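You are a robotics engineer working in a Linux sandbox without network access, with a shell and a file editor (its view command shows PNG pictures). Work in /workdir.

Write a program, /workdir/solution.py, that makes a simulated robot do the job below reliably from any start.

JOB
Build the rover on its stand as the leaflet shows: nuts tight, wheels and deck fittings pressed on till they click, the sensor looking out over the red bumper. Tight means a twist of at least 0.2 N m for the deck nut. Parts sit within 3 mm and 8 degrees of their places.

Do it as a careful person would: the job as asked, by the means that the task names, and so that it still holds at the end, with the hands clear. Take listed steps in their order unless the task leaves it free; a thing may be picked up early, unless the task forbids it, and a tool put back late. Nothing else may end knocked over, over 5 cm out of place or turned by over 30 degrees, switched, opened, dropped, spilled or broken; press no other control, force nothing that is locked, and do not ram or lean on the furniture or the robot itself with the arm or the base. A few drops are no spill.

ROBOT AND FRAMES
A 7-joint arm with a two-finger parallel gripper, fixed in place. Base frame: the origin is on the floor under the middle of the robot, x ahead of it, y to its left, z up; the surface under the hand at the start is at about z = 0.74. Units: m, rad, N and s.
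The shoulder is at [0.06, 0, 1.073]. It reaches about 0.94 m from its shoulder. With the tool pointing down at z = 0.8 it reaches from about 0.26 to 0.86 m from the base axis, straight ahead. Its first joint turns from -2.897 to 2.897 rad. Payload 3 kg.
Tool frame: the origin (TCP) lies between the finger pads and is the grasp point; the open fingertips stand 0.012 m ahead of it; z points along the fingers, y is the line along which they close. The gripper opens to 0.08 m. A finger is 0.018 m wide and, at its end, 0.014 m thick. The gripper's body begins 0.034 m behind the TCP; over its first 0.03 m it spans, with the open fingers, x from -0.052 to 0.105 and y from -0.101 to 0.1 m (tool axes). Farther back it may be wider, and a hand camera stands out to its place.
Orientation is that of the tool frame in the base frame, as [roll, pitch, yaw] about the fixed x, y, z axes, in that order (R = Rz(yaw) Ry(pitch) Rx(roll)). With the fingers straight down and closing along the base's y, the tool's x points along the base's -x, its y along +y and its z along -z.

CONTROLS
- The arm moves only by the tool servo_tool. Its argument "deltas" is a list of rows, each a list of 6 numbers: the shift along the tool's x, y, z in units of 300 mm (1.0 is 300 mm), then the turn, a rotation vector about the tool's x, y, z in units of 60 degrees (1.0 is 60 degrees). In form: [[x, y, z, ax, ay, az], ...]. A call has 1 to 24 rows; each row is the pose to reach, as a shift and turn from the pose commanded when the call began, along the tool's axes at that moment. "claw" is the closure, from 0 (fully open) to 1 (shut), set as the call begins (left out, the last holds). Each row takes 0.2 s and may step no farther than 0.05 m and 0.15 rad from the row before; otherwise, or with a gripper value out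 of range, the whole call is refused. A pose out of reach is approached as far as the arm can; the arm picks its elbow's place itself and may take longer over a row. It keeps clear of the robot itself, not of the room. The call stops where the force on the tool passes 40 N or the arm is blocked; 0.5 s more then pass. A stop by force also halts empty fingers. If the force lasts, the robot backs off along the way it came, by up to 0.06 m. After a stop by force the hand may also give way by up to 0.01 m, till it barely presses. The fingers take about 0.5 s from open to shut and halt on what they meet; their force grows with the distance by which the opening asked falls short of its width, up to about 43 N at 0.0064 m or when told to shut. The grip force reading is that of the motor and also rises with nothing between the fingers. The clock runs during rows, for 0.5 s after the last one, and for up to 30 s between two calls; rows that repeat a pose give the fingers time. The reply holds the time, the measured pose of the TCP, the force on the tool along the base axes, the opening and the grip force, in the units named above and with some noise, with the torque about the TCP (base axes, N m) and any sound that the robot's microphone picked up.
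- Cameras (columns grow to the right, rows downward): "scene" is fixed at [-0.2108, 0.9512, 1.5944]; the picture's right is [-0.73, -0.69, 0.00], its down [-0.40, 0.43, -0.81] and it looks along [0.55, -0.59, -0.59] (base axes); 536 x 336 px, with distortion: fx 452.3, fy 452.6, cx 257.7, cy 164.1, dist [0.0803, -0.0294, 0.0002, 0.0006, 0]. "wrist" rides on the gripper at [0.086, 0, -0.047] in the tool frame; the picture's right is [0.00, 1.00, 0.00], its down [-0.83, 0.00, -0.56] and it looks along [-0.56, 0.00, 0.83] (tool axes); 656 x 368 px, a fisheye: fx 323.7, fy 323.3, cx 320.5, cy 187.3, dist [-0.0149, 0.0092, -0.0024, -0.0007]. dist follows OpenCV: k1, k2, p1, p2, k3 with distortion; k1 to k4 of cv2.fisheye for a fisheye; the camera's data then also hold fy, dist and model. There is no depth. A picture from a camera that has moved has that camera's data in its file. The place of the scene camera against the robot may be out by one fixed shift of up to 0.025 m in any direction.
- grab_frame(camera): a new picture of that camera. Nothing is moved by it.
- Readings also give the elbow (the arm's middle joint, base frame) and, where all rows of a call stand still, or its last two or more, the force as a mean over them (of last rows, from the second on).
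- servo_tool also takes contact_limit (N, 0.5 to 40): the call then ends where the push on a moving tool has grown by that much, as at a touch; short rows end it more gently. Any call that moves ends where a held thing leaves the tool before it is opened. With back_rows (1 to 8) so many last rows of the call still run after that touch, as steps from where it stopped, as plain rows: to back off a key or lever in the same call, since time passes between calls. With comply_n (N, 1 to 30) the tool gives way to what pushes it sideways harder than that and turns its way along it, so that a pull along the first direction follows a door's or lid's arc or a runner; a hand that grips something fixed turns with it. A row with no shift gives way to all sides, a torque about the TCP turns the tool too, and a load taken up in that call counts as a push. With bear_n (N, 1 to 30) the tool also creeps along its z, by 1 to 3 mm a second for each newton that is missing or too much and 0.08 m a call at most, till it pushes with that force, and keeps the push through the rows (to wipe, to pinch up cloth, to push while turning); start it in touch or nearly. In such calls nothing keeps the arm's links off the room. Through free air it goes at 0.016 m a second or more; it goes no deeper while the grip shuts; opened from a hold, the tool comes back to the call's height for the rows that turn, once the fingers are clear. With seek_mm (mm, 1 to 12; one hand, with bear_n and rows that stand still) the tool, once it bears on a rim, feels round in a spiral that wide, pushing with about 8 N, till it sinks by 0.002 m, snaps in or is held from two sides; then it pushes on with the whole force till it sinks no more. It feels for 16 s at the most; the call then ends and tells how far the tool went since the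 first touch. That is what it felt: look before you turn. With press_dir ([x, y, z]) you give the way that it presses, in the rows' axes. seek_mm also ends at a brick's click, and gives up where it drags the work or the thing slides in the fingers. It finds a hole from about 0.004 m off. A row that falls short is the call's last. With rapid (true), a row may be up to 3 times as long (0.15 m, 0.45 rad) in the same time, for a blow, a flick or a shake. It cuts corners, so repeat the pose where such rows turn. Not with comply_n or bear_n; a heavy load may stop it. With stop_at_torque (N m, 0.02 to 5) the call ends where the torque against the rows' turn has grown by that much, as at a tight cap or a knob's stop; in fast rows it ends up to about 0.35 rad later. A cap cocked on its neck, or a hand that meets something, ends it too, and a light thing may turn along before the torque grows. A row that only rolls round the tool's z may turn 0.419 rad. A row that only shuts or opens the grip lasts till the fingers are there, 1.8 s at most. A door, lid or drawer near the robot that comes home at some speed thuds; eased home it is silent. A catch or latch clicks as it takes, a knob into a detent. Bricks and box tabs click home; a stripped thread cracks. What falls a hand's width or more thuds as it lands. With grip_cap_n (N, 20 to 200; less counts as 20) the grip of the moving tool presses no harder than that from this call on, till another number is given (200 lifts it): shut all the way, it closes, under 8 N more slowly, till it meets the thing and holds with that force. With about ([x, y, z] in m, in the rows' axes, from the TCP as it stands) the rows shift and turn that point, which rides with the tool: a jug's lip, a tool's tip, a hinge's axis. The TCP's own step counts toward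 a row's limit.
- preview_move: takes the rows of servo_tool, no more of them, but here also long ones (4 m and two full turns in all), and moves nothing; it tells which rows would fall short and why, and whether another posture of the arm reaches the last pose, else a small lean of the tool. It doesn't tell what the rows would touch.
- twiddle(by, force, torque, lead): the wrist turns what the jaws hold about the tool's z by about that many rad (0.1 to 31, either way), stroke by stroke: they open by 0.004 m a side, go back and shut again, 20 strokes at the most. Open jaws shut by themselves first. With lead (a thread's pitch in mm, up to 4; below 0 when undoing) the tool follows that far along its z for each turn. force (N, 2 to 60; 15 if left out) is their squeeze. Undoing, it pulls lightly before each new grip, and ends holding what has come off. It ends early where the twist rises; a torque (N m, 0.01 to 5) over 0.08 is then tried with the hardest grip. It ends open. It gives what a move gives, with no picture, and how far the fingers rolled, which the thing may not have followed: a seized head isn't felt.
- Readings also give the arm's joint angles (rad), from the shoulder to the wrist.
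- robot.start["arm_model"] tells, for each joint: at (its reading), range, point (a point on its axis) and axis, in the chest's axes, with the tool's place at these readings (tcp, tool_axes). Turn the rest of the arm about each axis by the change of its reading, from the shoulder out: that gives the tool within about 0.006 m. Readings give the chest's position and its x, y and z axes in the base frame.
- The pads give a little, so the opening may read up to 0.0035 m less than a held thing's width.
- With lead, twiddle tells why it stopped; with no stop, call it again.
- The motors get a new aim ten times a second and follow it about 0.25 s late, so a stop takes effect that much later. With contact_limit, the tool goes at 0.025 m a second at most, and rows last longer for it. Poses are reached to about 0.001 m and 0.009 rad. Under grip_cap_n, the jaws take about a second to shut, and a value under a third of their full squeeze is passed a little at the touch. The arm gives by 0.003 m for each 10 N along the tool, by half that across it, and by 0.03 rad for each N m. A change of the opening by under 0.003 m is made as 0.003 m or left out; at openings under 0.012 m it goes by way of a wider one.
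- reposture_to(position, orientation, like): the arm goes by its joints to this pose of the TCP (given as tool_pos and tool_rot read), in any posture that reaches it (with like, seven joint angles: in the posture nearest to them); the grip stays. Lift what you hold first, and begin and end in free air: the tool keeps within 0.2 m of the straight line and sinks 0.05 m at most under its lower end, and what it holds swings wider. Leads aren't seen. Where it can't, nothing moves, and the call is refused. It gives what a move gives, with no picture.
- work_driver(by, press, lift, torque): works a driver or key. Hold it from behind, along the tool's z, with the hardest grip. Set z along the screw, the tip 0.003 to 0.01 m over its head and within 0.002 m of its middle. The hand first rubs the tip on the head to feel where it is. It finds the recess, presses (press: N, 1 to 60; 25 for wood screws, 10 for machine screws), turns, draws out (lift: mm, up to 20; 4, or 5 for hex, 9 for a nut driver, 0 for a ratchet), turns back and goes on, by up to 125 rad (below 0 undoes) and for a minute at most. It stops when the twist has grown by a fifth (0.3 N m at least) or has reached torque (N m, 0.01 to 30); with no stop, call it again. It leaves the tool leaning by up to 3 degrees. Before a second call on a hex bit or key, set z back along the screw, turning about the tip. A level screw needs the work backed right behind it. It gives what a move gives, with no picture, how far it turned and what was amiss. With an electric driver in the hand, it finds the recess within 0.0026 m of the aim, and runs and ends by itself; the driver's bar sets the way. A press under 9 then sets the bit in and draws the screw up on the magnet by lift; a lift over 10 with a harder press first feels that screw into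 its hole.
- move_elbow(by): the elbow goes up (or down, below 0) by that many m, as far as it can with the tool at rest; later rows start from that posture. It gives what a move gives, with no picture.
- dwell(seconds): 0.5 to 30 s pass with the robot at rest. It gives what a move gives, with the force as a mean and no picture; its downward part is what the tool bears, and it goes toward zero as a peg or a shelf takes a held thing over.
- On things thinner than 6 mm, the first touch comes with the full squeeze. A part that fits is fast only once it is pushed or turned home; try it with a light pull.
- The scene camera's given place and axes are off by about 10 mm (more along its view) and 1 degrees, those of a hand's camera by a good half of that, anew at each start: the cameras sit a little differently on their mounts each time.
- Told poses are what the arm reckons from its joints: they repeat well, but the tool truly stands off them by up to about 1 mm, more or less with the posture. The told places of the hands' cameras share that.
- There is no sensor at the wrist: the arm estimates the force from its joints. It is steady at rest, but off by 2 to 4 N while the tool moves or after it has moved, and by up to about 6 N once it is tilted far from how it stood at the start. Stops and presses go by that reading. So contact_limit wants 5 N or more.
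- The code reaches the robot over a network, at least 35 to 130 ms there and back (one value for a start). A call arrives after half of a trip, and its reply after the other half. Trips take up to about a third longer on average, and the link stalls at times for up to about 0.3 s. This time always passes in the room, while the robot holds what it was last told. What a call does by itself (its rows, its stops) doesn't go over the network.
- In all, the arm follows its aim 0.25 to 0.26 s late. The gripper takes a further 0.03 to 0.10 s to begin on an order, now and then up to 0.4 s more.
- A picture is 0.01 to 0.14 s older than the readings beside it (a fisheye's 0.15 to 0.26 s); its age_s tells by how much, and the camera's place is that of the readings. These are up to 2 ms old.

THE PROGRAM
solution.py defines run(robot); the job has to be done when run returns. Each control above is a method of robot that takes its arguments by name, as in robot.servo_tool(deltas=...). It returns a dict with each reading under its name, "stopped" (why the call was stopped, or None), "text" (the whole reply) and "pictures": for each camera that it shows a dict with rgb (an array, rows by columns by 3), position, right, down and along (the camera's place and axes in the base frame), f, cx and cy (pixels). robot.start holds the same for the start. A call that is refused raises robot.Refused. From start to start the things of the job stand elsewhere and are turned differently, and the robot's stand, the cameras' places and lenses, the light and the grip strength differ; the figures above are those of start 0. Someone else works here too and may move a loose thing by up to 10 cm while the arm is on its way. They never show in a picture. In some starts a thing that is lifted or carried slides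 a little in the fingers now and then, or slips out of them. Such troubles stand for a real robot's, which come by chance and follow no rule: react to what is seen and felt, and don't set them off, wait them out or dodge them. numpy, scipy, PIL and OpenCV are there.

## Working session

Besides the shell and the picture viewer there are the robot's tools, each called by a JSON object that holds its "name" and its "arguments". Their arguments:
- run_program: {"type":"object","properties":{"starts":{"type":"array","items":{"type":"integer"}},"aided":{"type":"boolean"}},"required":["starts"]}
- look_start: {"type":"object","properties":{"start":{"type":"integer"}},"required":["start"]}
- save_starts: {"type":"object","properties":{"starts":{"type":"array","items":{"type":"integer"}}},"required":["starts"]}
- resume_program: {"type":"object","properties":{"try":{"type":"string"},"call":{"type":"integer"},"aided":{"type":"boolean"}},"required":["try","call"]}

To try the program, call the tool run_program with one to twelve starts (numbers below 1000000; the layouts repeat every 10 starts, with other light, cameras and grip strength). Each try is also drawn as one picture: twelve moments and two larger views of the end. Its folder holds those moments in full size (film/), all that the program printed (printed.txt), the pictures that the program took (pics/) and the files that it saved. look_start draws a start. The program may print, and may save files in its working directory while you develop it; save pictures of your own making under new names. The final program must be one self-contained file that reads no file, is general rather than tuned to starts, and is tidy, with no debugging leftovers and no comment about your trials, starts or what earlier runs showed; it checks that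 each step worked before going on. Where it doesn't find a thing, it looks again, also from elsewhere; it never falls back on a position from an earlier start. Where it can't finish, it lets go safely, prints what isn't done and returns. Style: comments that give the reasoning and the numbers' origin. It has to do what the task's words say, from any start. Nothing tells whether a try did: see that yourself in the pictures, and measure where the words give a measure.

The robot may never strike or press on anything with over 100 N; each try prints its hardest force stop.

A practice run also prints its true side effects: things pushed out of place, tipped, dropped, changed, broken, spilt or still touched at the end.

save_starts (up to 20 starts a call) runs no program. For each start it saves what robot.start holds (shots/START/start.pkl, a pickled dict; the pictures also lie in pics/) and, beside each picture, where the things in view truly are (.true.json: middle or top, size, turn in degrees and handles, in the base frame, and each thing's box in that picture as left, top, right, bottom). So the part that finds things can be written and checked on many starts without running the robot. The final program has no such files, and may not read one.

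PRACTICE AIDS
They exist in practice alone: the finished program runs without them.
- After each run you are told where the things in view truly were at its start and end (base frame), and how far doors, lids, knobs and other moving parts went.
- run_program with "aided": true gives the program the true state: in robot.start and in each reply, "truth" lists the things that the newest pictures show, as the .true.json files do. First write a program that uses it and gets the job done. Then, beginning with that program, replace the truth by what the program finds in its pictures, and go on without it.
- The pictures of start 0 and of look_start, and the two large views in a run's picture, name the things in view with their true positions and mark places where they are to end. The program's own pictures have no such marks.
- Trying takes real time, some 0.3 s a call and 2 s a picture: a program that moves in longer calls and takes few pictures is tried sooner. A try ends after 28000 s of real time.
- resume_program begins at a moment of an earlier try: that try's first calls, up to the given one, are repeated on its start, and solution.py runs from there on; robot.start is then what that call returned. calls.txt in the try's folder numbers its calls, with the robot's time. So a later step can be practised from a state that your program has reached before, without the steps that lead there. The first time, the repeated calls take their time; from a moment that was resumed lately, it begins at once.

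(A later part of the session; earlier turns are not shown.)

```bash
cd /workdir && cat src/g_plan.py src/h_scene.py
```

```text
# ---------------------------------------------------------------------------
# Planning how to take a part and where to put it
# ---------------------------------------------------------------------------
GAP = 2 * MM      # the least that the hand keeps from any thing
LOW = 1.6 * MM    # ... and from the table, whose height is better known
HOVER = 0.065     # from this far behind a grasp the camera sees the part in the middle of its picture
RELEASE = 5 * MM  # the fingers let go by opening this much wider than the part
TILTS = range(-60, 61, 5)
SHALLOW = (0, 0), (6 * MM, 0), (0, 5 * MM), (0, 9 * MM)  # in a tight place the fingers stop short, backward or upward


class Seat:
    """Where a part belongs: its pose on the chassis, the way it goes on, and how far that is from the first touch."""

    def __init__(self, name, T, entry, way=-EZ):
        self.kind, self.T, self.entry, self.way = KINDS[name], T, entry * MM, way
        self.clicks = name in ("wheel", "control unit", "beacon", "sensor")
        self.loose = 7 * MM if name == "nut" else 0  # a nut slides on only as far as its thread
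        self.part = None
        self.tries = 0


def seats():
    """The leaflet's steps 2 to 10, in its order."""
    def at(x, y, z, R=np.eye(4)):
        return shift(x * MM, y * MM, z * MM) @ R

    # Each motor's shaft points outward, its yellow end toward the nearer end of the chassis.
    motors = [at(39 * sx, 40 * sy, 11, frame(-sx * sy * EZ, -sx * EX)) for sx, sy in CORNERS]
    return [
        [Seat("power pack", at(0, 0, 9.5), 6)],
        [Seat("motor", T, 6) for T in motors],
        [Seat("spacer", at(52 * s, 0, 11), 40) for s in (1, -1)],
        [Seat("deck", at(0, 0, 22), 18)],
        [Seat("nut", at(52 * s, 0, 33), 14) for s in (1, -1)],
        [Seat("wheel", at(58.5 * sx, 65.4 * sy, 11, frame(sy * EY, EX)), 10, -sy * EY) for sx, sy in CORNERS],
        [Seat("control unit", at(0, 0, 37), 16)],
        [Seat("beacon", at(95, 38 * s, 26), 8) for s in (1, -1)],
        [Seat("sensor", at(95, 0, 26), 9)]]


class Grasp:
    def __init__(self, hold, width, cost, rest):
        self.hold, self.width, self.cost = hold, width, cost  # hold: the tool's pose in the part's frame
        self.rest = rest  # how the part is to lie when it is set down
        self.least = width  # the width once the part has squared up to the pads
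        self.opening = self.exit = None


def grasps(kind, T, tilts, rest=None, skews=(0,)):
    """Ways to hold a part that lies at T, tilted about the closing axis by each of these degrees.

    With a rest, they also serve to set it down that way up; without, to fit it.  A skewed
    grasp closes so many degrees off the part's own axes; that will do to pull it out of a corner."""
    found, rests = [], None if rest is None else rest @ kind.alike
    for (rank, (point, axis, least)), skew in itertools.product(enumerate(kind.grips), skews):
        axes = ring(24) if not kind.fold and not axis[2] else np.array([axis, -axis])
        for y in axes @ (rot_z(skew * DEG) @ T)[:3, :3].T:
            if abs(y[2]) > (0.05 if skew else 0.55):
                continue
            upright, width = frame(-EZ + y * y[2], np.cross(EZ, y), apply(T, point)), least
            if skew:
                p = apply(inv(upright) @ T, kind.shape.points)
                across = p[np.abs(p[:, 0]) < 0.012, 1]
                upright, width = upright @ shift(y=(across.min() + across.max()) / 2), np.ptp(across)
            for tilt, (back, up) in itertools.product(tilts, [(0, 0)] if rest is None else SHALLOW):
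                tool = moved(upright @ rot_y(tilt * DEG) @ shift(z=-back), up * EZ)
                rise = max(LOW - Room.height(tool, width + 0.016), kind.rise if rest is None else 0)
                hold, more, steep, down = inv(T) @ moved(tool, rise * EZ), 0, abs(tilt) * DEG, None
                if rest is not None:
                    down = rests[(rests[:, 2, :3] @ hold[:3, 2]).argmin()]
                    more = max(LOW - Room.height(down @ hold, width + 0.01), 0)
                    hold, steep = moved(hold, more * down[2, :3]), max(steep, lean(down @ hold))
                # The pads reach 12 mm past the TCP, so it may stand off the grip's point by nearly that.
                off = rise + back + up
                if max(off, more) < 11.5 * MM and off + more < 18 * MM and steep < 61 * DEG and width < OPEN - 7 * MM:
                    cost = rank + (off + more) / (8 * MM) + 3 * steep + 6 * abs(y[2]) + (3 + abs(skew) / 20 if skew else 0)
                    found.append(Grasp(hold, width, cost, down))
                    found[-1].least = min(least, width)
    return found


class Planner:
    """Plans for one part, among the bodies that are there besides it."""

    def __init__(self, arm, part, bodies, leaflet, chassis, targets, spots):
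        self.arm, self.kind, self.failed, self.chassis, self.spots = arm, part.kind, part.failed, chassis, spots
        self.place = part.middle
        self.goals = [(seat, chassis @ seat.T @ S) for seat in targets for S in part.kind.alike]
        self.seatings = {}
        self.room = Room(bodies, leaflet)

    def strain(self, tools):
        """The arm's strain at each of these poses or at the hover behind it."""
        tools = np.reshape(tools, (-1, 4, 4))
        return self.arm.strain(np.vstack([tools, tools @ shift(z=-HOVER)]), self.room).reshape(2, -1).max(0)

    def entry(self, tool, opening):
        """The clearance of the hand as it comes down its own axis to the pose."""
        clear = FAR
        for back in (0, 0.012, 0.03, HOVER):
            clear = min(clear, self.room.clearance(tool @ shift(z=-back), opening))
            if clear < 0.5 * GAP:
                break
        return clear

    def exit(self, T, grasp):
        """The steps by which to lift the held part out; None if it is hemmed in."""
        tool = T @ grasp.hold
        back = -tool[:3, 2]
        snug = min(self.room.load_clearance(Body(self.kind.shape, T)), 1.5 * MM) - 0.5 * MM

        def free(step):
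            return self.room.clearance(moved(tool, step), grasp.width) > GAP and \
                self.room.load_clearance(Body(self.kind.shape, moved(T, step))) > snug

        # From under the chassis a part first has to come out sideways.
        ways = [(0 * EZ, EZ), (0 * EZ, back)] + [(d * out, EZ) for d in (0.015, 0.04) for out in self.outward(T)]
        for aside, way in ways:
            path = [3 * MM * EZ + aside * k for k in (0.5, 1)]
            path += [path[-1] + d * way for d in (0.008, 0.018, 0.03, 0.045, HOVER)]
            if all(map(free, path)) and self.arm.strain([moved(tool, path[-1])], self.room)[0] < np.inf:
                return path[:-2] if way is EZ else path  # from 33 mm up, the way across takes over
        return None

    def outward(self, T):
        """The directions that lead a part at T away from the chassis."""
        x, y = (np.sign(apply(inv(self.chassis), T[:3, 3])[i]) * self.chassis[:3, i] for i in (0, 1))
        return x, y, unit(x + y)

    def can_take(self, T, grasp):
        """Whether the hand gets in and out.  Settles how wide it opens and which way it leaves."""
        tool = T @ grasp.hold
        if Room([Body(self.kind.shape, T)], None).clearance(tool, grasp.width + 4 * MM) < 1.2 * MM:
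            return False
        for spare, least in ((16, 2 * GAP), (11, 1.5 * GAP), (7, GAP)):
            grasp.opening = min(grasp.width + spare * MM, OPEN)
            if self.entry(tool, grasp.opening) >= least:
                grasp.exit = self.exit(T, grasp)
                return grasp.exit is not None
        return False

    def takes(self, T, options):
        """Those of the grasps that can be made, the plain and roomy ones first.

        The dearer a check, the later it comes: each stage can only add to the cost of a grasp."""
        queue = sorted((g.cost + 4 * sum(gap(T @ g.hold, tool)[1] < 0.3 for tool in self.failed), i, 0)
                       for i, g in enumerate(options))
        while queue:
            if queue[0][2] == 0:
                batch = [heapq.heappop(queue) for _ in range(min(len(queue), 100))]
                fresh = [(cost, i) for cost, i, stage in batch if stage == 0]
                strains = self.strain([T @ options[i].hold for _, i in fresh])
                for item in [b for b in batch if b[2]] + [(c + s, i, 1) for (c, i), s in zip(fresh, strains) if s < np.inf]:
                    heapq.heappush(queue, item)
                continue
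            cost, i, stage = heapq.heappop(queue)
            grasp = options[i]
            if stage == 1:
                room = self.room.clearance(T @ grasp.hold, grasp.width + 7 * MM)
                if room >= GAP:
                    heapq.heappush(queue, (cost + 3 * max(1 - room / 0.01, 0), i, 2))
            elif self.can_take(T, grasp):
                grasp.cost = cost
                yield grasp

    def shifts(self, T, rest):
        """The grasps with which the part can be taken and set down in this rest."""
        yield from self.takes(T, grasps(self.kind, T, TILTS, rest))
        if (rest @ self.kind.alike)[:, 2, :3].dot(T[2, :3]).max() > 0.98 and (self.kind.fold or abs(T[2, 2]) < 0.5):
            yield from self.takes(T, grasps(self.kind, T, TILTS, rest, (-40, -20, 20, 40)))

    def effort(self, T):
        """The cost of the easiest way to get the part out at all."""
        rest = max(self.kind.rests, key=lambda R: (R @ self.kind.alike)[:, 2, :3].dot(T[2, :3]).max())
        return next((g.cost for g in self.shifts(T, rest)), np.inf)

    def seating(self, grasp):
        """The best seat for a part held so, and the tool's pose there; None if the hand can't get to any.

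        Parts are fitted with the tool pointing down, except that a wheel may be held at a slant."""
        hold = grasp.hold if self.kind.fold else rot_z(-heading(grasp.hold[:, 1])) @ grasp.hold
        key = tuple(np.round(np.r_[hold[:3, 3] / MM, hold[:3, 1:3].ravel() * 10]) + 0.0)
        if key not in self.seatings:
            limit = (50 if self.kind.name == "wheel" else 3) * DEG
            goals = [(seat, T @ hold) for seat, T in self.goals if lean(T @ hold) < limit]
            costs = self.strain([tool for _, tool in goals]) + \
                [4 * lean(tool) + 8 * np.linalg.norm(tool[:2, 3] - self.place[:2]) for _, tool in goals]
            best = np.inf, None
            for cost, i in sorted(zip(costs, itertools.count())):
                seat, tool = goals[i]
                if cost < best[0]:
                    start = moved(tool, -self.chassis[:3, :3] @ seat.way * (seat.entry + 0.012))
                    clear = min(self.entry(tool, grasp.width + RELEASE), self.entry(start, grasp.width))
                    cost += 3 * max(1 - clear / 0.006, 0)
                    if clear > 0.5 * GAP and cost < best[0]:
                        best = cost, goals[i]
            self.seatings[key] = best[1]
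        return self.seatings[key]

    def direct(self, T):
        """A grasp with which the part goes straight to a seat: (grasp, seat, the tool's pose there), or None."""
        wheel = self.kind.name == "wheel"
        if not self.turns_needed(T):
            options = grasps(self.kind, T, (0, 10, -10, 20, -20, 32, -32, 45, -45) if wheel else (0,))
            for grasp in itertools.islice(self.takes(T, options), 30):
                if self.seating(grasp):
                    return (grasp, *self.seating(grasp))
        return None

    def turns_needed(self, T):
        """How many quarter turns lie between a part at T and the nearest of its seats."""
        nearest = max(T[2, :3] @ goal[2, :3] for _, goal in self.goals)
        if self.kind.name == "wheel":  # lying with its cap up, it is taken and fitted at a slant
            return int(T[2, 2] < -0.7)
        return int(round(np.arccos(np.clip(nearest, -1, 1)) / (np.pi / 2)))

    def puts(self, start, grasp):
        """Poses in which the part, taken so from the start, can be set down at a free spot; the short ways first."""
        poses = [shift(*spot) @ rot_z(yaw) @ grasp.rest for spot in self.spots for yaw in np.arange(0, 360, 30) * DEG]
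        tools = [T @ grasp.hold for T in poses]
        costs = self.strain(tools) + np.arange(len(tools)) // 12 * 0.3
        for i in np.argsort(costs + [0.5 * gap(start, T)[1] for T in poses]):
            if costs[i] < 3 and self.entry(tools[i], grasp.width + 2 * RELEASE) > 3 * GAP and \
                    self.room.load_clearance(Body(self.kind.shape, poses[i])) > 0.015:
                yield poses[i]

    def staged(self, T, must_turn=False):
        """A grasp and a pose on the table that bring the part nearer to being fitted: (grasp, pose), or None.

        That is a quarter turn toward its seat or, failing that, a move to where such a turn or the fitting works."""
        needed = self.turns_needed(T)
        for rest in sorted(self.kind.rests, key=self.turns_needed):
            turns = self.turns_needed(rest)
            if turns > needed - must_turn:
                break
            for grasp in itertools.islice(self.shifts(T, rest), 6):
                for put in itertools.islice(self.puts(T, grasp), 12):
                    if self.direct(put) or 0 < turns < needed or (turns and not must_turn and self.staged(put, True)):
                        return grasp, put
        return None


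def free_spots(part, bodies, chassis, table):
    """Roomy places to set the part down: between things that lie on the table, in easy reach, off the rover."""
    grid = np.stack(np.meshgrid(np.arange(-0.3, 0.3, 0.015), np.arange(-0.6, 0.6, 0.015), 0), -1).reshape(-1, 3)
    grid = grid[(np.abs(grid[:, 0] - 0.01) > 0.16) | (np.abs(grid[:, 1]) > 0.15)]
    points = apply(chassis, grid)
    points[:, 2] = TABLE_Z + 0.01
    reach = np.hypot(points[:, 0], points[:, 1])
    inside = np.array([cv2.pointPolygonTest(table, (float(x), float(y)), True) for x, y, _ in points])
    room = np.min([b.distance(points) for b in bodies], 0) - min(part.shape.radius, 0.06)
    merit = np.minimum(room, 0.07) - 0.3 * np.maximum(np.abs(reach - 0.53) - 0.13, 0) \
        + 0.3 * np.minimum(inside, 0.08) - 0.08 * np.linalg.norm(points - part.middle, axis=1)
    merit[(inside < 0.5 * part.shape.radius) | (room < 0.015) | (reach < 0.33)] = -np.inf
    spots = []
    while len(spots) < 6 and merit.max() > -np.inf:
        spots.append(points[merit.argmax(), :2])
        merit[np.linalg.norm(points[:, :2] - spots[-1], axis=1) < 0.05] = -np.inf
    return spots


# ---------------------------------------------------------------------------
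# What lies where
# ---------------------------------------------------------------------------
HIGH, CLOSE = 0.38, 0.21  # viewing distances: from above the leaflet, and for exact poses


class Scene:
    def __init__(self, arm):
        self.arm = arm
        self.chassis = self.leaflet = self.table = None
        self.fixed, self.parts = [], []

    def bodies(self, *but):
        return [b for b in self.fixed + self.parts if b is not self.arm.load and b not in but]

    def room(self, *but):
        return Room(self.bodies(*but), self.leaflet)

    def loose(self, kind=None):
        return [p for p in self.parts if not p.fitted and kind in (None, p.kind)]

    def at(self, x, y):
        """The point on the table at this place in the chassis' axes."""
        return np.r_[apply(self.chassis.T, [x, y, 0])[:2], TABLE_Z]

    def look(self, target, distance, facing=None, tilt=15):
        """A picture of the target, as nearly from this distance, heading and tilt as the arm can; None if it can't."""
        facing = heading(target) if facing is None else facing
        room, views = self.room(), []
        for more, turned, steeper in itertools.product((0, 0.05, 0.1), (0, 25, -25, 50, -50, 90, -90), (0, 15, 30)):
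            ahead = level(facing + turned * DEG)
            along = np.sin((tilt + steeper) * DEG) * ahead - np.cos((tilt + steeper) * DEG) * EZ
            camera = frame(along, np.cross(ahead, along), target - (distance + more) * along)
            views.append((500 * more + abs(turned) + 1.2 * steeper, camera @ inv(CAMERA)))
        views = [T for _, T in sorted(views, key=lambda v: v[0]) if room.height(T) > room.floor + 0.012]
        views = [T for T, strain in zip(views, self.arm.strain(views, room)) if strain < 2.5]
        for T in itertools.islice((T for T in views if room.clearance(T, OPEN) > 0.9 * FAR), 4):
            try:
                self.arm.travel(T, room)
                return self.arm.picture()
            except Trouble as trouble:
                note("look:", trouble)  #D
                continue
        return None

    def find_chassis(self):
        """Look at the blue patches of the first pictures, then all over the table.  Returns the picture that shows it."""
        first = self.arm.reading["pictures"]
        pictures = Picture(first["scene"]), Picture(first["wrist"], hand=fingers(self.arm.T, self.arm.opening))
        patches = [b for p in pictures for b in blobs(p, p.labels, ROVER.key, ROVER.rests[0][2, 3])]
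        spots = [spot for spot, area in sorted(patches, key=lambda b: -b[1])
                 if area > 0.002 and 0.3 < np.hypot(*spot[:2]) < 0.9]
        for spot in spots[:3] + [0.6 * level(a * DEG) for a in (0, 30, -30, 60, -60)]:
            picture = self.look(np.r_[spot[:2], TABLE_Z], HIGH)
            found = search(ROVER, 1, [picture], [], lambda p: True) if picture else []
            note("chassis", spot, [p.score for p in found])  #D
            if found and found[0].score > 0.2:
                self.chassis = found[0]
                self.fixed = [self.chassis, Body(STAND, self.chassis.T)]
                return picture
        raise Trouble("the chassis is nowhere to be seen")

    def survey(self):
        """Find the chassis, the leaflet and the parts, and true up the camera's mount on the way."""
        pictures = [self.find_chassis()]
        back = heading(-self.chassis.T[:, 0])
        pictures += [self.look(self.at(-0.03, y), HIGH) for y in (-0.16, -0.36, 0.16, 0.36)]
        pictures = [p for p in pictures if p]
        self.leaflet = find_leaflet(pictures, self.chassis)
        if not self.leaflet:
            pictures += filter(None, [self.look(self.at(-0.2, y), HIGH + 0.05, back) for y in (0.15, -0.15)])
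            self.leaflet = find_leaflet(pictures, self.chassis)
        if not self.leaflet:
            raise Trouble("the leaflet, which the arm has to keep off, is nowhere to be seen")
        middle = self.chassis.middle
        close = [p for p in (self.look(middle, CLOSE, back + a * DEG, tilt) for a, tilt in
                             ((100, 20), (55, 35), (0, 15), (-55, 35), (-100, 20))) if p]
        for views in (close, close + pictures):
            self.arm.mount, share = calibrate(self.chassis, views, self.fixed[1:], self.arm.mount)
            self.fixed[1].T = self.chassis.T
            for picture in pictures:
                picture.T = picture.told @ self.arm.mount
        note("mount", self.arm.mount[:3, 3] / MM, rotvec(self.arm.mount) / MM, share, self.chassis.T[:3, 3])  #D
        if share < 0.4:
            raise Trouble("the chassis does not look as the leaflet shows it")
        self.gather(pictures + close)
        self.sweep()
        for wheel in self.loose(KINDS["wheel"]):
            self.fixed.append(Body(CRADLE, pose(np.r_[wheel.T[:2, 3], TABLE_Z]) @ rot_z(heading(wheel.T[:, 2]) + np.pi / 2)))
        outline = np.vstack([apply(b.T, b.shape.points)[:, :2] for b in self.bodies()])
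        self.table = cv2.convexHull(outline.astype(np.float32))

    def sweep(self):
        """While parts are missing, look the whole work place over from one side and then from the other."""
        for turned in (45, -45):
            if self.missing():
                spots = [self.at(x, y) for y in (-0.4, -0.2, 0, 0.2, 0.4) for x in (0.13, -0.13)]
                views = [self.look(spot, 0.27, heading(spot) + turned * DEG, 20) for spot in spots]
                views = [p for p in views if p]
                self.gather(views, fallen=True)
                for spot in spots[::3]:
                    self.gather_askew(views, spot)

    def missing(self):
        return {kind: n for kind in KINDS.values() if (n := kind.count - sum(p.kind is kind for p in self.parts)) > 0}

    def on_table(self, spot):
        x, y, _ = apply(inv(self.chassis.T), spot)
        return abs(x) < 0.4 and abs(y) < 0.7 and apply(inv(self.leaflet.T), spot)[2] > -0.01

    def gather(self, pictures, fallen=False):
        """Add the missing parts that these pictures show.  A doubtful one gets a close look first."""
        doubtful = []
        for kind, wanted in self.missing().items():
            found = search(kind, wanted, pictures, self.bodies() + [self.leaflet], self.on_table, fallen)
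            note("gather", kind.name, [round(p.score, 2) for p in found])  #D
            self.parts += [p for p in found[:wanted] if p.score > SURE]
            doubtful += [p for p in found[:wanted + 2] if p.score <= SURE]
        for guess in sorted(doubtful, key=lambda p: -p.score):
            if guess.kind in self.missing() and not any(overlap(guess, p) for p in near(guess, self.parts, 0)):
                picture = self.look(guess.middle, CLOSE - 0.03)
                found = search(guess.kind, 1, [picture], self.bodies() + [self.leaflet],
                               lambda spot: np.linalg.norm(spot - guess.middle) < 0.03, fallen) if picture else []
                note("close", guess.kind.name, guess.middle, guess.score, [round(p.score, 2) for p in found])  #D
                self.parts += [p for p in found[:1] if p.score > FAIR]

    def gather_askew(self, pictures, spot):
        """Add a missing part that lies on or against something near the spot, if close looks bear it out."""
        for kind in self.missing():
            known = self.bodies() + [self.leaflet]
            views = [p for p in pictures if np.linalg.norm(p.eye - spot) < 0.45 and p.inside(p.project(spot))]
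            part = rummage(kind, views[:5], known, spot) if views else None
            note("askew", kind.name, part and (part.score, part.share, part.middle))  #D
            if part and part.score > 0.12:
                views = self.views(part.middle, CLOSE - 0.03, (0, 75, -75))
                again = rummage(kind, views, known, part.middle) if len(views) > 1 else None
                judge(part, views, known, ASKEW, reaches=(9, 6, 4, 3, 2, 2))
                part = again if again and again.score > part.score else part
                note("askew close", part.score, part.share, mm(part.T), truly(part))  #D
                if len(views) > 1 and part.score > 0.8 * FAIR:
                    part.vouched = True
                    self.parts.append(part)

    def confirm(self, part, pictures):
        """Fit a loose part anew to close pictures.  Returns whether it is still there."""
        others = self.bodies(part)
        rivals = [Part(part.kind, part.T @ flip) for flip in part.kind.flips]
        # Some views hardly tell a part from its flipped self; then what was seen before stands.
        best = max(rivals, key=lambda p: judge(p, pictures, others, reaches=(9, 6, 4, 3, 2, 2)) + 0.07 * (p is rivals[0]))
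        note("confirm", part.kind.name, [round(float(p.score), 2) for p in rivals], best.share, mm(inv(part.T) @ best.T), truly(best))  #D
        # In the hand's shadow the paints may fail, but not the edges.
        there = best.score > FAIR or best.share > (0.3 if part.vouched and len(pictures) == 1 else 0.65)
        if there:
            part.T = best.T
        return there

    def views(self, spot, distance, turns=(0, 60, -60)):
        return [p for p in (self.look(spot, distance, heading(spot) + a * DEG, 25) for a in turns) if p]

    def review(self, spot):
        """Look a place over: strike off the loose parts that are gone from it, and find what is missing."""
        spot = np.r_[spot[:2], TABLE_Z + 0.02]
        pictures = self.views(spot, 0.25)
        self.refit_rover(pictures)
        for part in self.loose():
            if np.linalg.norm(part.middle - spot) < 0.16 and seeing(part, pictures, 3):
                part.vouched = self.confirm(part, seeing(part, pictures, 3))
                if not part.vouched:
                    self.parts.remove(part)
        self.gather(pictures, fallen=True)
        self.gather_askew(pictures, spot)
        if self.missing() and np.linalg.norm(spot - self.chassis.middle) < 0.3:
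            pictures = self.views(self.chassis.middle, 0.25, (0, 90, -90))
            self.gather(pictures, fallen=True)
            self.gather_askew(pictures, self.chassis.middle)
        self.sweep()

    def seated(self, part):
        """Whether the part is seen on its seat; if one picture leaves a doubt, from more sides."""
        def share(pictures):
            seen = Part(part.kind, part.T)
            result = fit(seen, pictures, near(part, self.bodies()), np.r_[[0.7 * MM] * 3, [1 * DEG] * 3], reaches=(3, 2, 2))
            note("seated", part.kind.name, *result, mm(inv(part.T) @ seen.T), truly(part))  #D
            return result[0]

        return share([self.arm.picture()]) > 0.3 or share(self.views(part.middle, CLOSE)) > 0.2

    def refit_rover(self, pictures):
        """The chassis has about a millimetre of play in its stand.  Follow it, with all that is on it."""
        fitted = [p for p in self.parts if p.fitted]
        decks = [p for p in fitted if p.kind.name == "deck"]
        body = decks[0] if decks else self.chassis
        seen = Body(body.shape, body.T)
        others = self.bodies(body) + ([self.arm.load] if self.arm.load else [])
        share, weight = fit(seen, pictures, others, np.array([1.5 * MM, 1.5 * MM, 0.01 * MM, 1e-5, 1e-5, 1.5 * DEG]))
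        note("rover", share, weight, mm(inv(body.T) @ seen.T), truly(seen))  #D
        if share > 0.5 and weight > 30:
            change = seen.T @ inv(body.T)
            for part in [self.chassis] + fitted:
                part.T = change @ part.T
```

```bash
cd /workdir && cat src/i_job.py src/j_job.py
```

```text
# ---------------------------------------------------------------------------
# Handling one part
# ---------------------------------------------------------------------------
# How well the camera places a part between the pads, in the tool's axes.
IN_HAND = np.array([1.2 * MM, 0.8 * MM, 1 * MM, 0.3 * DEG, 2 * DEG, 0.3 * DEG])
TOUCH = 7  # N: just above the noise of the force reading


class Hand:
    def __init__(self, arm, scene):
        self.arm, self.scene = arm, scene
        self.grasp = self.origin = None  # how the part in the fingers was taken, and where it lay

    def take(self, part, grasp, planner):
        """Returns False, with the part untouched, if a close look calls for a new plan."""
        arm, scene, name = self.arm, self.scene, part.kind.name
        before = part.T
        part.failed.append(before @ grasp.hold)  # till it has worked
        arm.travel(before @ grasp.hold @ shift(z=-HOVER), scene.room(), grasp.opening)
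        if not scene.confirm(part, [arm.picture()]):
            raise Trouble(f"the {name} is not where it was")
        tool = part.T @ grasp.hold
        distance, angle = gap(before @ grasp.hold, tool)
        if distance > 5 * MM or angle > 8 * DEG or planner.entry(tool, grasp.opening) < 0.5 * GAP:
            part.failed.pop()
            return False
        for limit in (TOUCH, TOUCH + 3):  # a single touch may be the reading's noise
            if arm.line(tool, 0.005, contact_limit=limit) or gap(arm.T, tool)[0] < 3 * MM:
                break
        else:
            self.withdraw()
            raise Trouble(f"the fingers met something on their way round the {name}")
        error = inv(tool) @ arm.T
        arm.grip(0)
        note("gripped", name, arm.opening, grasp.width, mm(error), arm.force, "lean", lean(tool) / DEG)  #D
        if not grasp.least - 4 * MM < arm.opening < grasp.width + 2.5 * MM:
            arm.grip(grasp.opening)
            self.withdraw()
            raise Trouble(f"the {name} is not squarely in the fingers")
        # The pads centre the part and square it up; only the arm's error along them stays.
        arm.load, arm.hold = part, grasp.hold @ shift(error[0, 3], 0, error[2, 3]) @ rot_y(rotvec(error)[1])
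        self.grasp, self.origin = grasp, arm.T @ inv(arm.hold)
        if not arm.rows([moved(arm.T, step) for step in grasp.exit]) and arm.reading["stopped"] or not self.holding():
            raise Trouble(f"the {name} did not come along")
        part.failed.pop()
        return True

    def holding(self):
        return self.arm.opening > self.grasp.least - 5 * MM

    def withdraw(self):
        self.arm.line(self.arm.T @ shift(z=-HOVER))

    def release(self, spare):
        """Open by this much more than the part's width, and draw the hand back."""
        self.arm.load = None
        self.arm.grip(self.arm.opening + spare + 2 * MM)  # the opening reads up to 2 mm short
        self.withdraw()

    def check_hold(self, picture):
        """See whether the part has slid down between the pads, and allow for that."""
        arm, part = self.arm, self.arm.load
        others, trials = near(part, self.scene.bodies()), []
        for drop in np.array([0, 3, 5, 7, 9, 11]) * MM:
            seen = Part(part.kind, moved(part.T, -drop * EZ))
            trials.append((fit(seen, [picture], others, IN_HAND, arm.T, (4, 3, 2, 2))[0], (part.middle - seen.middle)[2]))
        share, drop = max(trials)
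        note("in hand", part.kind.name, trials[0][0], share, drop / MM, arm.opening, truly(arm.load, arm.T))  #D
        if share > 0.42 and drop > 2.2 * MM:  # a chance match stays under 0.4; the camera is good to 2 mm
            note("SLID")  #D
            part.T = moved(part.T, -drop * EZ)
            arm.hold = inv(part.T) @ arm.T

    def put(self, T, steps=(0.033 * EZ, 0.012 * EZ)):
        """Set the part down at T, coming in by these steps.  It may hang up to 12 mm lower than it was taken."""
        arm, part = self.arm, self.arm.load
        arm.travel(moved(T @ arm.hold, steps[0]), self.scene.room())
        tool = T @ arm.hold
        if arm.rows([moved(tool, step) for step in steps], contact_limit=TOUCH + 3):
            arm.line(moved(tool, -0.008 * EZ), 0.003, contact_limit=TOUCH)
        note("put", part.kind.name, mm(inv(T) @ part.T))  #D
        if not self.holding():
            raise Trouble(f"the {part.kind.name} has slipped out")
        if gap(arm.T, tool)[0] > 0.012 and T is not self.origin:
            arm.line(moved(arm.T, 0.03 * EZ))
            raise Trouble(f"something is where the {part.kind.name} was to be set down")
        arm.line(moved(arm.T, 0.7 * MM * EZ))  # so that it does not spring when it is let go
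        part.T, part.vouched = T, False
        self.release(self.grasp.opening - self.grasp.width if T is self.origin else 2 * RELEASE)

    def put_back(self):
        self.put(self.origin, self.grasp.exit[::-1])

    def install(self, seat, goal):
        """Fit the part in the hand; goal is its pose on the seat, in the chassis' frame."""
        arm, scene = self.arm, self.scene
        part, chassis, name = arm.load, scene.chassis, arm.load.kind.name
        way = chassis.T[:3, :3] @ seat.way

        def tool(short):
            return moved(chassis.T @ goal @ arm.hold, -way * short)

        def short():
            return (tool(0)[:3, 3] - arm.T[:3, 3]) @ way

        def home():
            note("   short", short() / MM, mm(inv(tool(short())) @ arm.T))  #D
            if not self.holding():
                raise Trouble(f"the {name} has slipped out")
            return "snap" in arm.heard if seat.clicks else short() < seat.loose + 2 * MM

        def bear(force, **options):
            arm.rows([arm.T] * 3, bear_n=force, press_dir=[float(v) for v in way @ arm.T[:3, :3]], **options)

        arm.travel(tool(seat.entry + 0.025), scene.room())
        picture = arm.picture()
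        self.check_hold(picture)
        scene.refit_rover([picture])
        arm.heard, seat.tries = "", seat.tries + 1
        if arm.line(tool(seat.entry + 0.011)) and self.holding():
            arm.line(tool(-0.006), 0.003, contact_limit=10)
        # On the rim the hand feels for the hole.  Push fits take up to 30 N.
        if not home() and not seat.clicks:
            bear(12)
        if not home() and (short() > seat.entry - 3 * MM or not seat.clicks):
            bear(25 if seat.clicks else 12, seek_mm=4 if seat.tries == 1 else 6)
        for force in (18, 28, 38) * seat.clicks:
            if not home() and short() < seat.entry - 3 * MM:
                arm.line(tool(-0.016), 0.002, contact_limit=force)
        done = home()
        self.ease(way)
        # A push fit that has gone part of the way on is not pulled off again: the rover would come with it.
        if not done and short() > seat.entry - 3 * MM:
            arm.line(tool(seat.entry + 0.025))
            raise Trouble(f"the {name} did not find its seat")
        part.T = chassis.T @ goal
        self.finish(seat, part, done)

    def ease(self, way):
        """Take the push off.  The arm gives 0.3 mm for each N."""
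        if -self.arm.force @ way > 6:
            self.arm.line(moved(self.arm.T, way * (self.arm.force @ way) * 0.35 * MM))

    def rescue(self, seat, part, home, tool, width):
        """Finish a part that lies on its own seat.  At home, `tool` would hold it across this width."""
        arm = self.arm
        arm.travel(tool @ shift(z=-HOVER), self.scene.room(), width + 2 * RELEASE)
        if seat.loose:
            arm.line(moved(tool, (part.T[2, 3] - home[2, 3]) * EZ), 0.005, contact_limit=TOUCH + 3)
            arm.grip(0)
        part.T = home
        self.finish(seat, part, False)

    def finish(self, seat, part, home):
        """Screw or press home what is not yet, leave it, and check that it sits."""
        arm, scene = self.arm, self.scene
        part.fitted, seat.part = True, part
        try:
            if seat.loose:
                self.screw(part.T[:3, 3])
            if arm.load or seat.loose:
                self.release(RELEASE)
            if not (home or self.press(seat) if seat.clicks else scene.seated(part)):
                raise Trouble(f"the {part.kind.name} does not sit on its seat")
        except Trouble:
            seat.part = arm.load = None
            scene.parts.remove(part)
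            raise
        if part.kind.name in ("nut", "wheel"):  # these turn or shove the rover in its stand
            scene.refit_rover(scene.views(scene.chassis.middle, CLOSE, (0,)))

    def press(self, seat):
        """Push a part home with the tips of the shut fingers.  Returns whether it clicked or was home already."""
        arm, part = self.arm, seat.part
        way = self.scene.chassis.T[:3, :3] @ seat.way
        back = part.T[:3, 3] + way * (apply(part.T, part.shape.points) - part.T[:3, 3]).dot(way).min()
        # On a wheel's cap it is the edge of the fingertips that bears, so the hand leans out by 11 degrees.
        tool = frame(0.2 * way - EZ, way * np.sign(arm.T[:3, 0] @ way) if abs(way[2]) < 0.5 else arm.T[:3, 0], back)
        tool = tool @ shift(-9 * MM * round(tool[:3, 0] @ way), 0, -12 * MM)
        start = moved(tool, -way * (seat.entry + 0.01))
        arm.travel(start, self.scene.room(), 0)
        arm.heard = ""
        for force in (20, 38):
            if "snap" not in arm.heard:
                arm.line(moved(tool, 0.016 * way), 0.002, contact_limit=force)
        self.ease(way)
        short = (tool[:3, 3] - arm.T[:3, 3]) @ way
        note("pressed", short / MM, arm.heard)  #D
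        arm.line(start)
        return "snap" in arm.heard or short < 1 * MM

    def screw(self, axis):
        """Run the nut down its thread (1 mm pitch, about 40 rad) and tighten it to well over 0.2 N m."""
        arm = self.arm
        arm.load = None
        arm.grip(arm.opening + 9 * MM)
        arm.line(frame(-EZ, arm.T[:3, 0], np.r_[axis[:2], arm.T[2, 3]]))
        for call in range(6):  # the wrist gets about 17 rad done in a call
            risen = "stopped" in arm.call("twiddle", by=31, force=20, torque=0.45, lead=1)["text"]
            if (risen or call >= 2) and self.tight():
                return
        print("The twist of a nut could not be felt to rise; it was turned till the pads slipped.")

    def tight(self):
        """Whether the nut, tried slowly with the hardest grip, stands up to 0.22 N m within 0.15 rad."""
        arm = self.arm
        arm.rows([arm.T @ rot_z(-0.14 * k) for k in range(1, 6)])
        arm.rows([arm.T @ rot_z(0.1 * k) for k in range(1, 3)])  # takes up the joint's own friction
        arm.grip(0)
        arm.rows([arm.T @ rot_z(0.015 * k) for k in range(1, 11)], stop_at_torque=0.22)
        tight = "torque grew" in arm.reading["text"]
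        arm.grip(arm.opening + 9 * MM)
        return tight


# ---------------------------------------------------------------------------
# The job
# ---------------------------------------------------------------------------
class Stuck(Exception):
    """Trying again would not help."""


class Job:
    def __init__(self, robot):
        self.arm = Arm(robot)
        self.scene = Scene(self.arm)
        self.hand = Hand(self.arm, self.scene)
        self.steps = seats()
        self.spot = None  # where to look after a trouble, if not where the hand is

    def free_seats(self, kind=None):
        return [seat for step in self.steps for seat in step if kind in (None, seat.kind) and not seat.part]

    def planner(self, part, bodies=None, targets=None):
        scene = self.scene
        bodies = scene.bodies(part) if bodies is None else bodies
        targets = targets or self.free_seats(part.kind)
        spots = free_spots(part, bodies + [scene.leaflet], scene.chassis.T, scene.table)
        return Planner(self.arm, part, bodies, scene.leaflet, scene.chassis.T, targets, spots)

    def rescue(self, part):
        """Finish a part that has come down on a seat of its own."""
        chassis = self.scene.chassis.T
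        for seat in self.free_seats(part.kind):
            offset = seat.T[:3, 3] - apply(inv(chassis), part.T[:3, 3])
            short = offset @ seat.way
            home = min((chassis @ seat.T @ S for S in part.kind.alike), key=lambda T: gap(T, part.T)[1])
            if np.linalg.norm(offset - short * seat.way) < 2.5 * MM and gap(home, part.T)[1] < 12 * DEG and \
                    -3 * MM < short < (seat.entry - MM if seat.clicks else seat.loose + 2.5 * MM):
                planner = self.planner(part, targets=[seat])
                for grasp in filter(planner.seating, grasps(part.kind, home, (0,))):
                    note("RESCUE", part.kind.name, short / MM)  #D
                    self.hand.rescue(seat, part, home, planner.seating(grasp)[1], grasp.width)
                    return True
        return False

    def fit_directly(self, part):
        planner = self.planner(part)
        plan = planner.direct(part.T)
        if plan:
            grasp, seat, tool = plan
            goal = inv(self.scene.chassis.T) @ tool @ inv(grasp.hold)
            note("FIT", part.kind.name, part.middle, "cost", grasp.cost)  #D
            if self.hand.take(part, grasp, planner):
                self.hand.install(seat, goal)
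        return bool(plan)

    def move(self, part):
        """Set the part down where, or the way up that, it is nearer to being fitted."""
        planner = self.planner(part)
        plan = planner.staged(part.T)
        if plan:
            grasp, place = plan
            note("MOVE", part.kind.name, part.middle, "cost", grasp.cost, "to", place[:3, 3], place[2, :3])  #D
            if self.hand.take(part, grasp, planner):
                self.hand.put(place)
        return bool(plan)

    def make_room(self, part):
        """Move a loose neighbour that keeps the hand from the part."""
        scene = self.scene
        effort = self.planner(part).effort(part.T)
        for other in sorted(near(part, scene.loose(), 0.11), key=lambda p: np.linalg.norm(p.middle - part.middle)):
            if self.planner(part, scene.bodies(part, other)).effort(part.T) < effort - 0.3 and self.move(other):
                return True
        return False

    def threatened(self, part):
        """Whether the rover, as it grows, will come to be in the way of this part."""
        scene = self.scene
        if np.linalg.norm(part.middle - scene.chassis.middle) > 0.25 or part.cleared is part.T:
            return False
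        number = next(i for i, step in enumerate(self.steps) if step[0].kind is part.kind)
        now = [b for b in scene.bodies() if b not in scene.loose()]
        coming = [Body(seat.kind.shape, scene.chassis.T @ seat.T)
                  for step in self.steps[:number + 1] for seat in step if not seat.part]
        if self.planner(part, now + coming).effort(part.T) > self.planner(part, now).effort(part.T) + 3:
            return True
        part.cleared = part.T
        return False

    def advance(self, kind):
        """Fit one part of this kind, or bring one nearer to being fitted."""
        scene = self.scene
        if not scene.loose(kind):
            scene.sweep()
        own = scene.loose(kind)
        if not own:
            raise Stuck(f"a {kind.name} is nowhere to be seen")
        if any(map(self.rescue, own)):
            return
        first = [p for p in scene.loose() if self.threatened(p)]
        for action, parts in ((self.fit_directly, [p for p in first if p in own]), (self.move, first),
                              (self.make_room, first), (self.fit_directly, own), (self.move, own), (self.make_room, own)):
            if any(map(action, parts)):
                return
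        self.spot = own[0].middle
        raise Trouble(f"there is no way to take a {kind.name}")

    def empty_hand(self):
        """Put back what the hand still holds.  Returns the place that it was at."""
        arm, hand = self.arm, self.hand
        spot = apply(arm.T, [0, 0, 0 if arm.load else HOVER])
        if arm.load:
            arm.grip(0)
            if hand.holding():
                hand.put_back()
            else:
                self.scene.parts.remove(arm.load)
                hand.release(RELEASE)  # the fingers may have shut on a stud
        return spot

    def do(self, step):
        """Carry out one step of the leaflet.  After a trouble, look the place over and go on from what is there."""
        troubled = False
        for _ in range(16 + 6 * len(step)):
            if all(seat.part for seat in step):
                return
            try:
                if troubled:
                    spot = self.empty_hand()
                    self.scene.review(spot if self.spot is None else self.spot)
                troubled, self.spot = False, None
                self.advance(step[0].kind)
            except Trouble as trouble:
                print(f"Trying again, because {trouble}.")
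                note("TROUBLE", trouble)  #D
                troubled = True
                DEV["troubles"] += 1  #D
                assert DEV["troubles"] < 14  #D
            checkpoint(self, step[0].kind.name)  #D
        if not all(seat.part for seat in step):
            raise Stuck(f"a {step[0].kind.name} could not be fitted")

    def stand_clear(self):
        arm, scene = self.arm, self.scene
        try:
            self.empty_hand()
        except Trouble:  # then set it down right here
            arm.line(moved(arm.T, (TABLE_Z - arm.T[2, 3]) * EZ), 0.005, contact_limit=TOUCH)
            self.hand.release(2 * RELEASE)
        if not (scene.chassis and scene.look(scene.chassis.middle, 0.3)):
            arm.line(moved(arm.T, HOVER * EZ))


def run(robot):
    job = Job(robot)
    try:
        job.scene.survey()
        checkpoint(job, "survey")  #D
        for step in job.steps:
            job.do(step)
    except (Trouble, Stuck) as reason:
        print(f"Giving up, because {reason}.")
    job.stand_clear()
    left = [seat.kind.name for seat in job.free_seats()]
    print("Not fitted: " + ", ".join(left) + "." if left else "The rover is built.")
```

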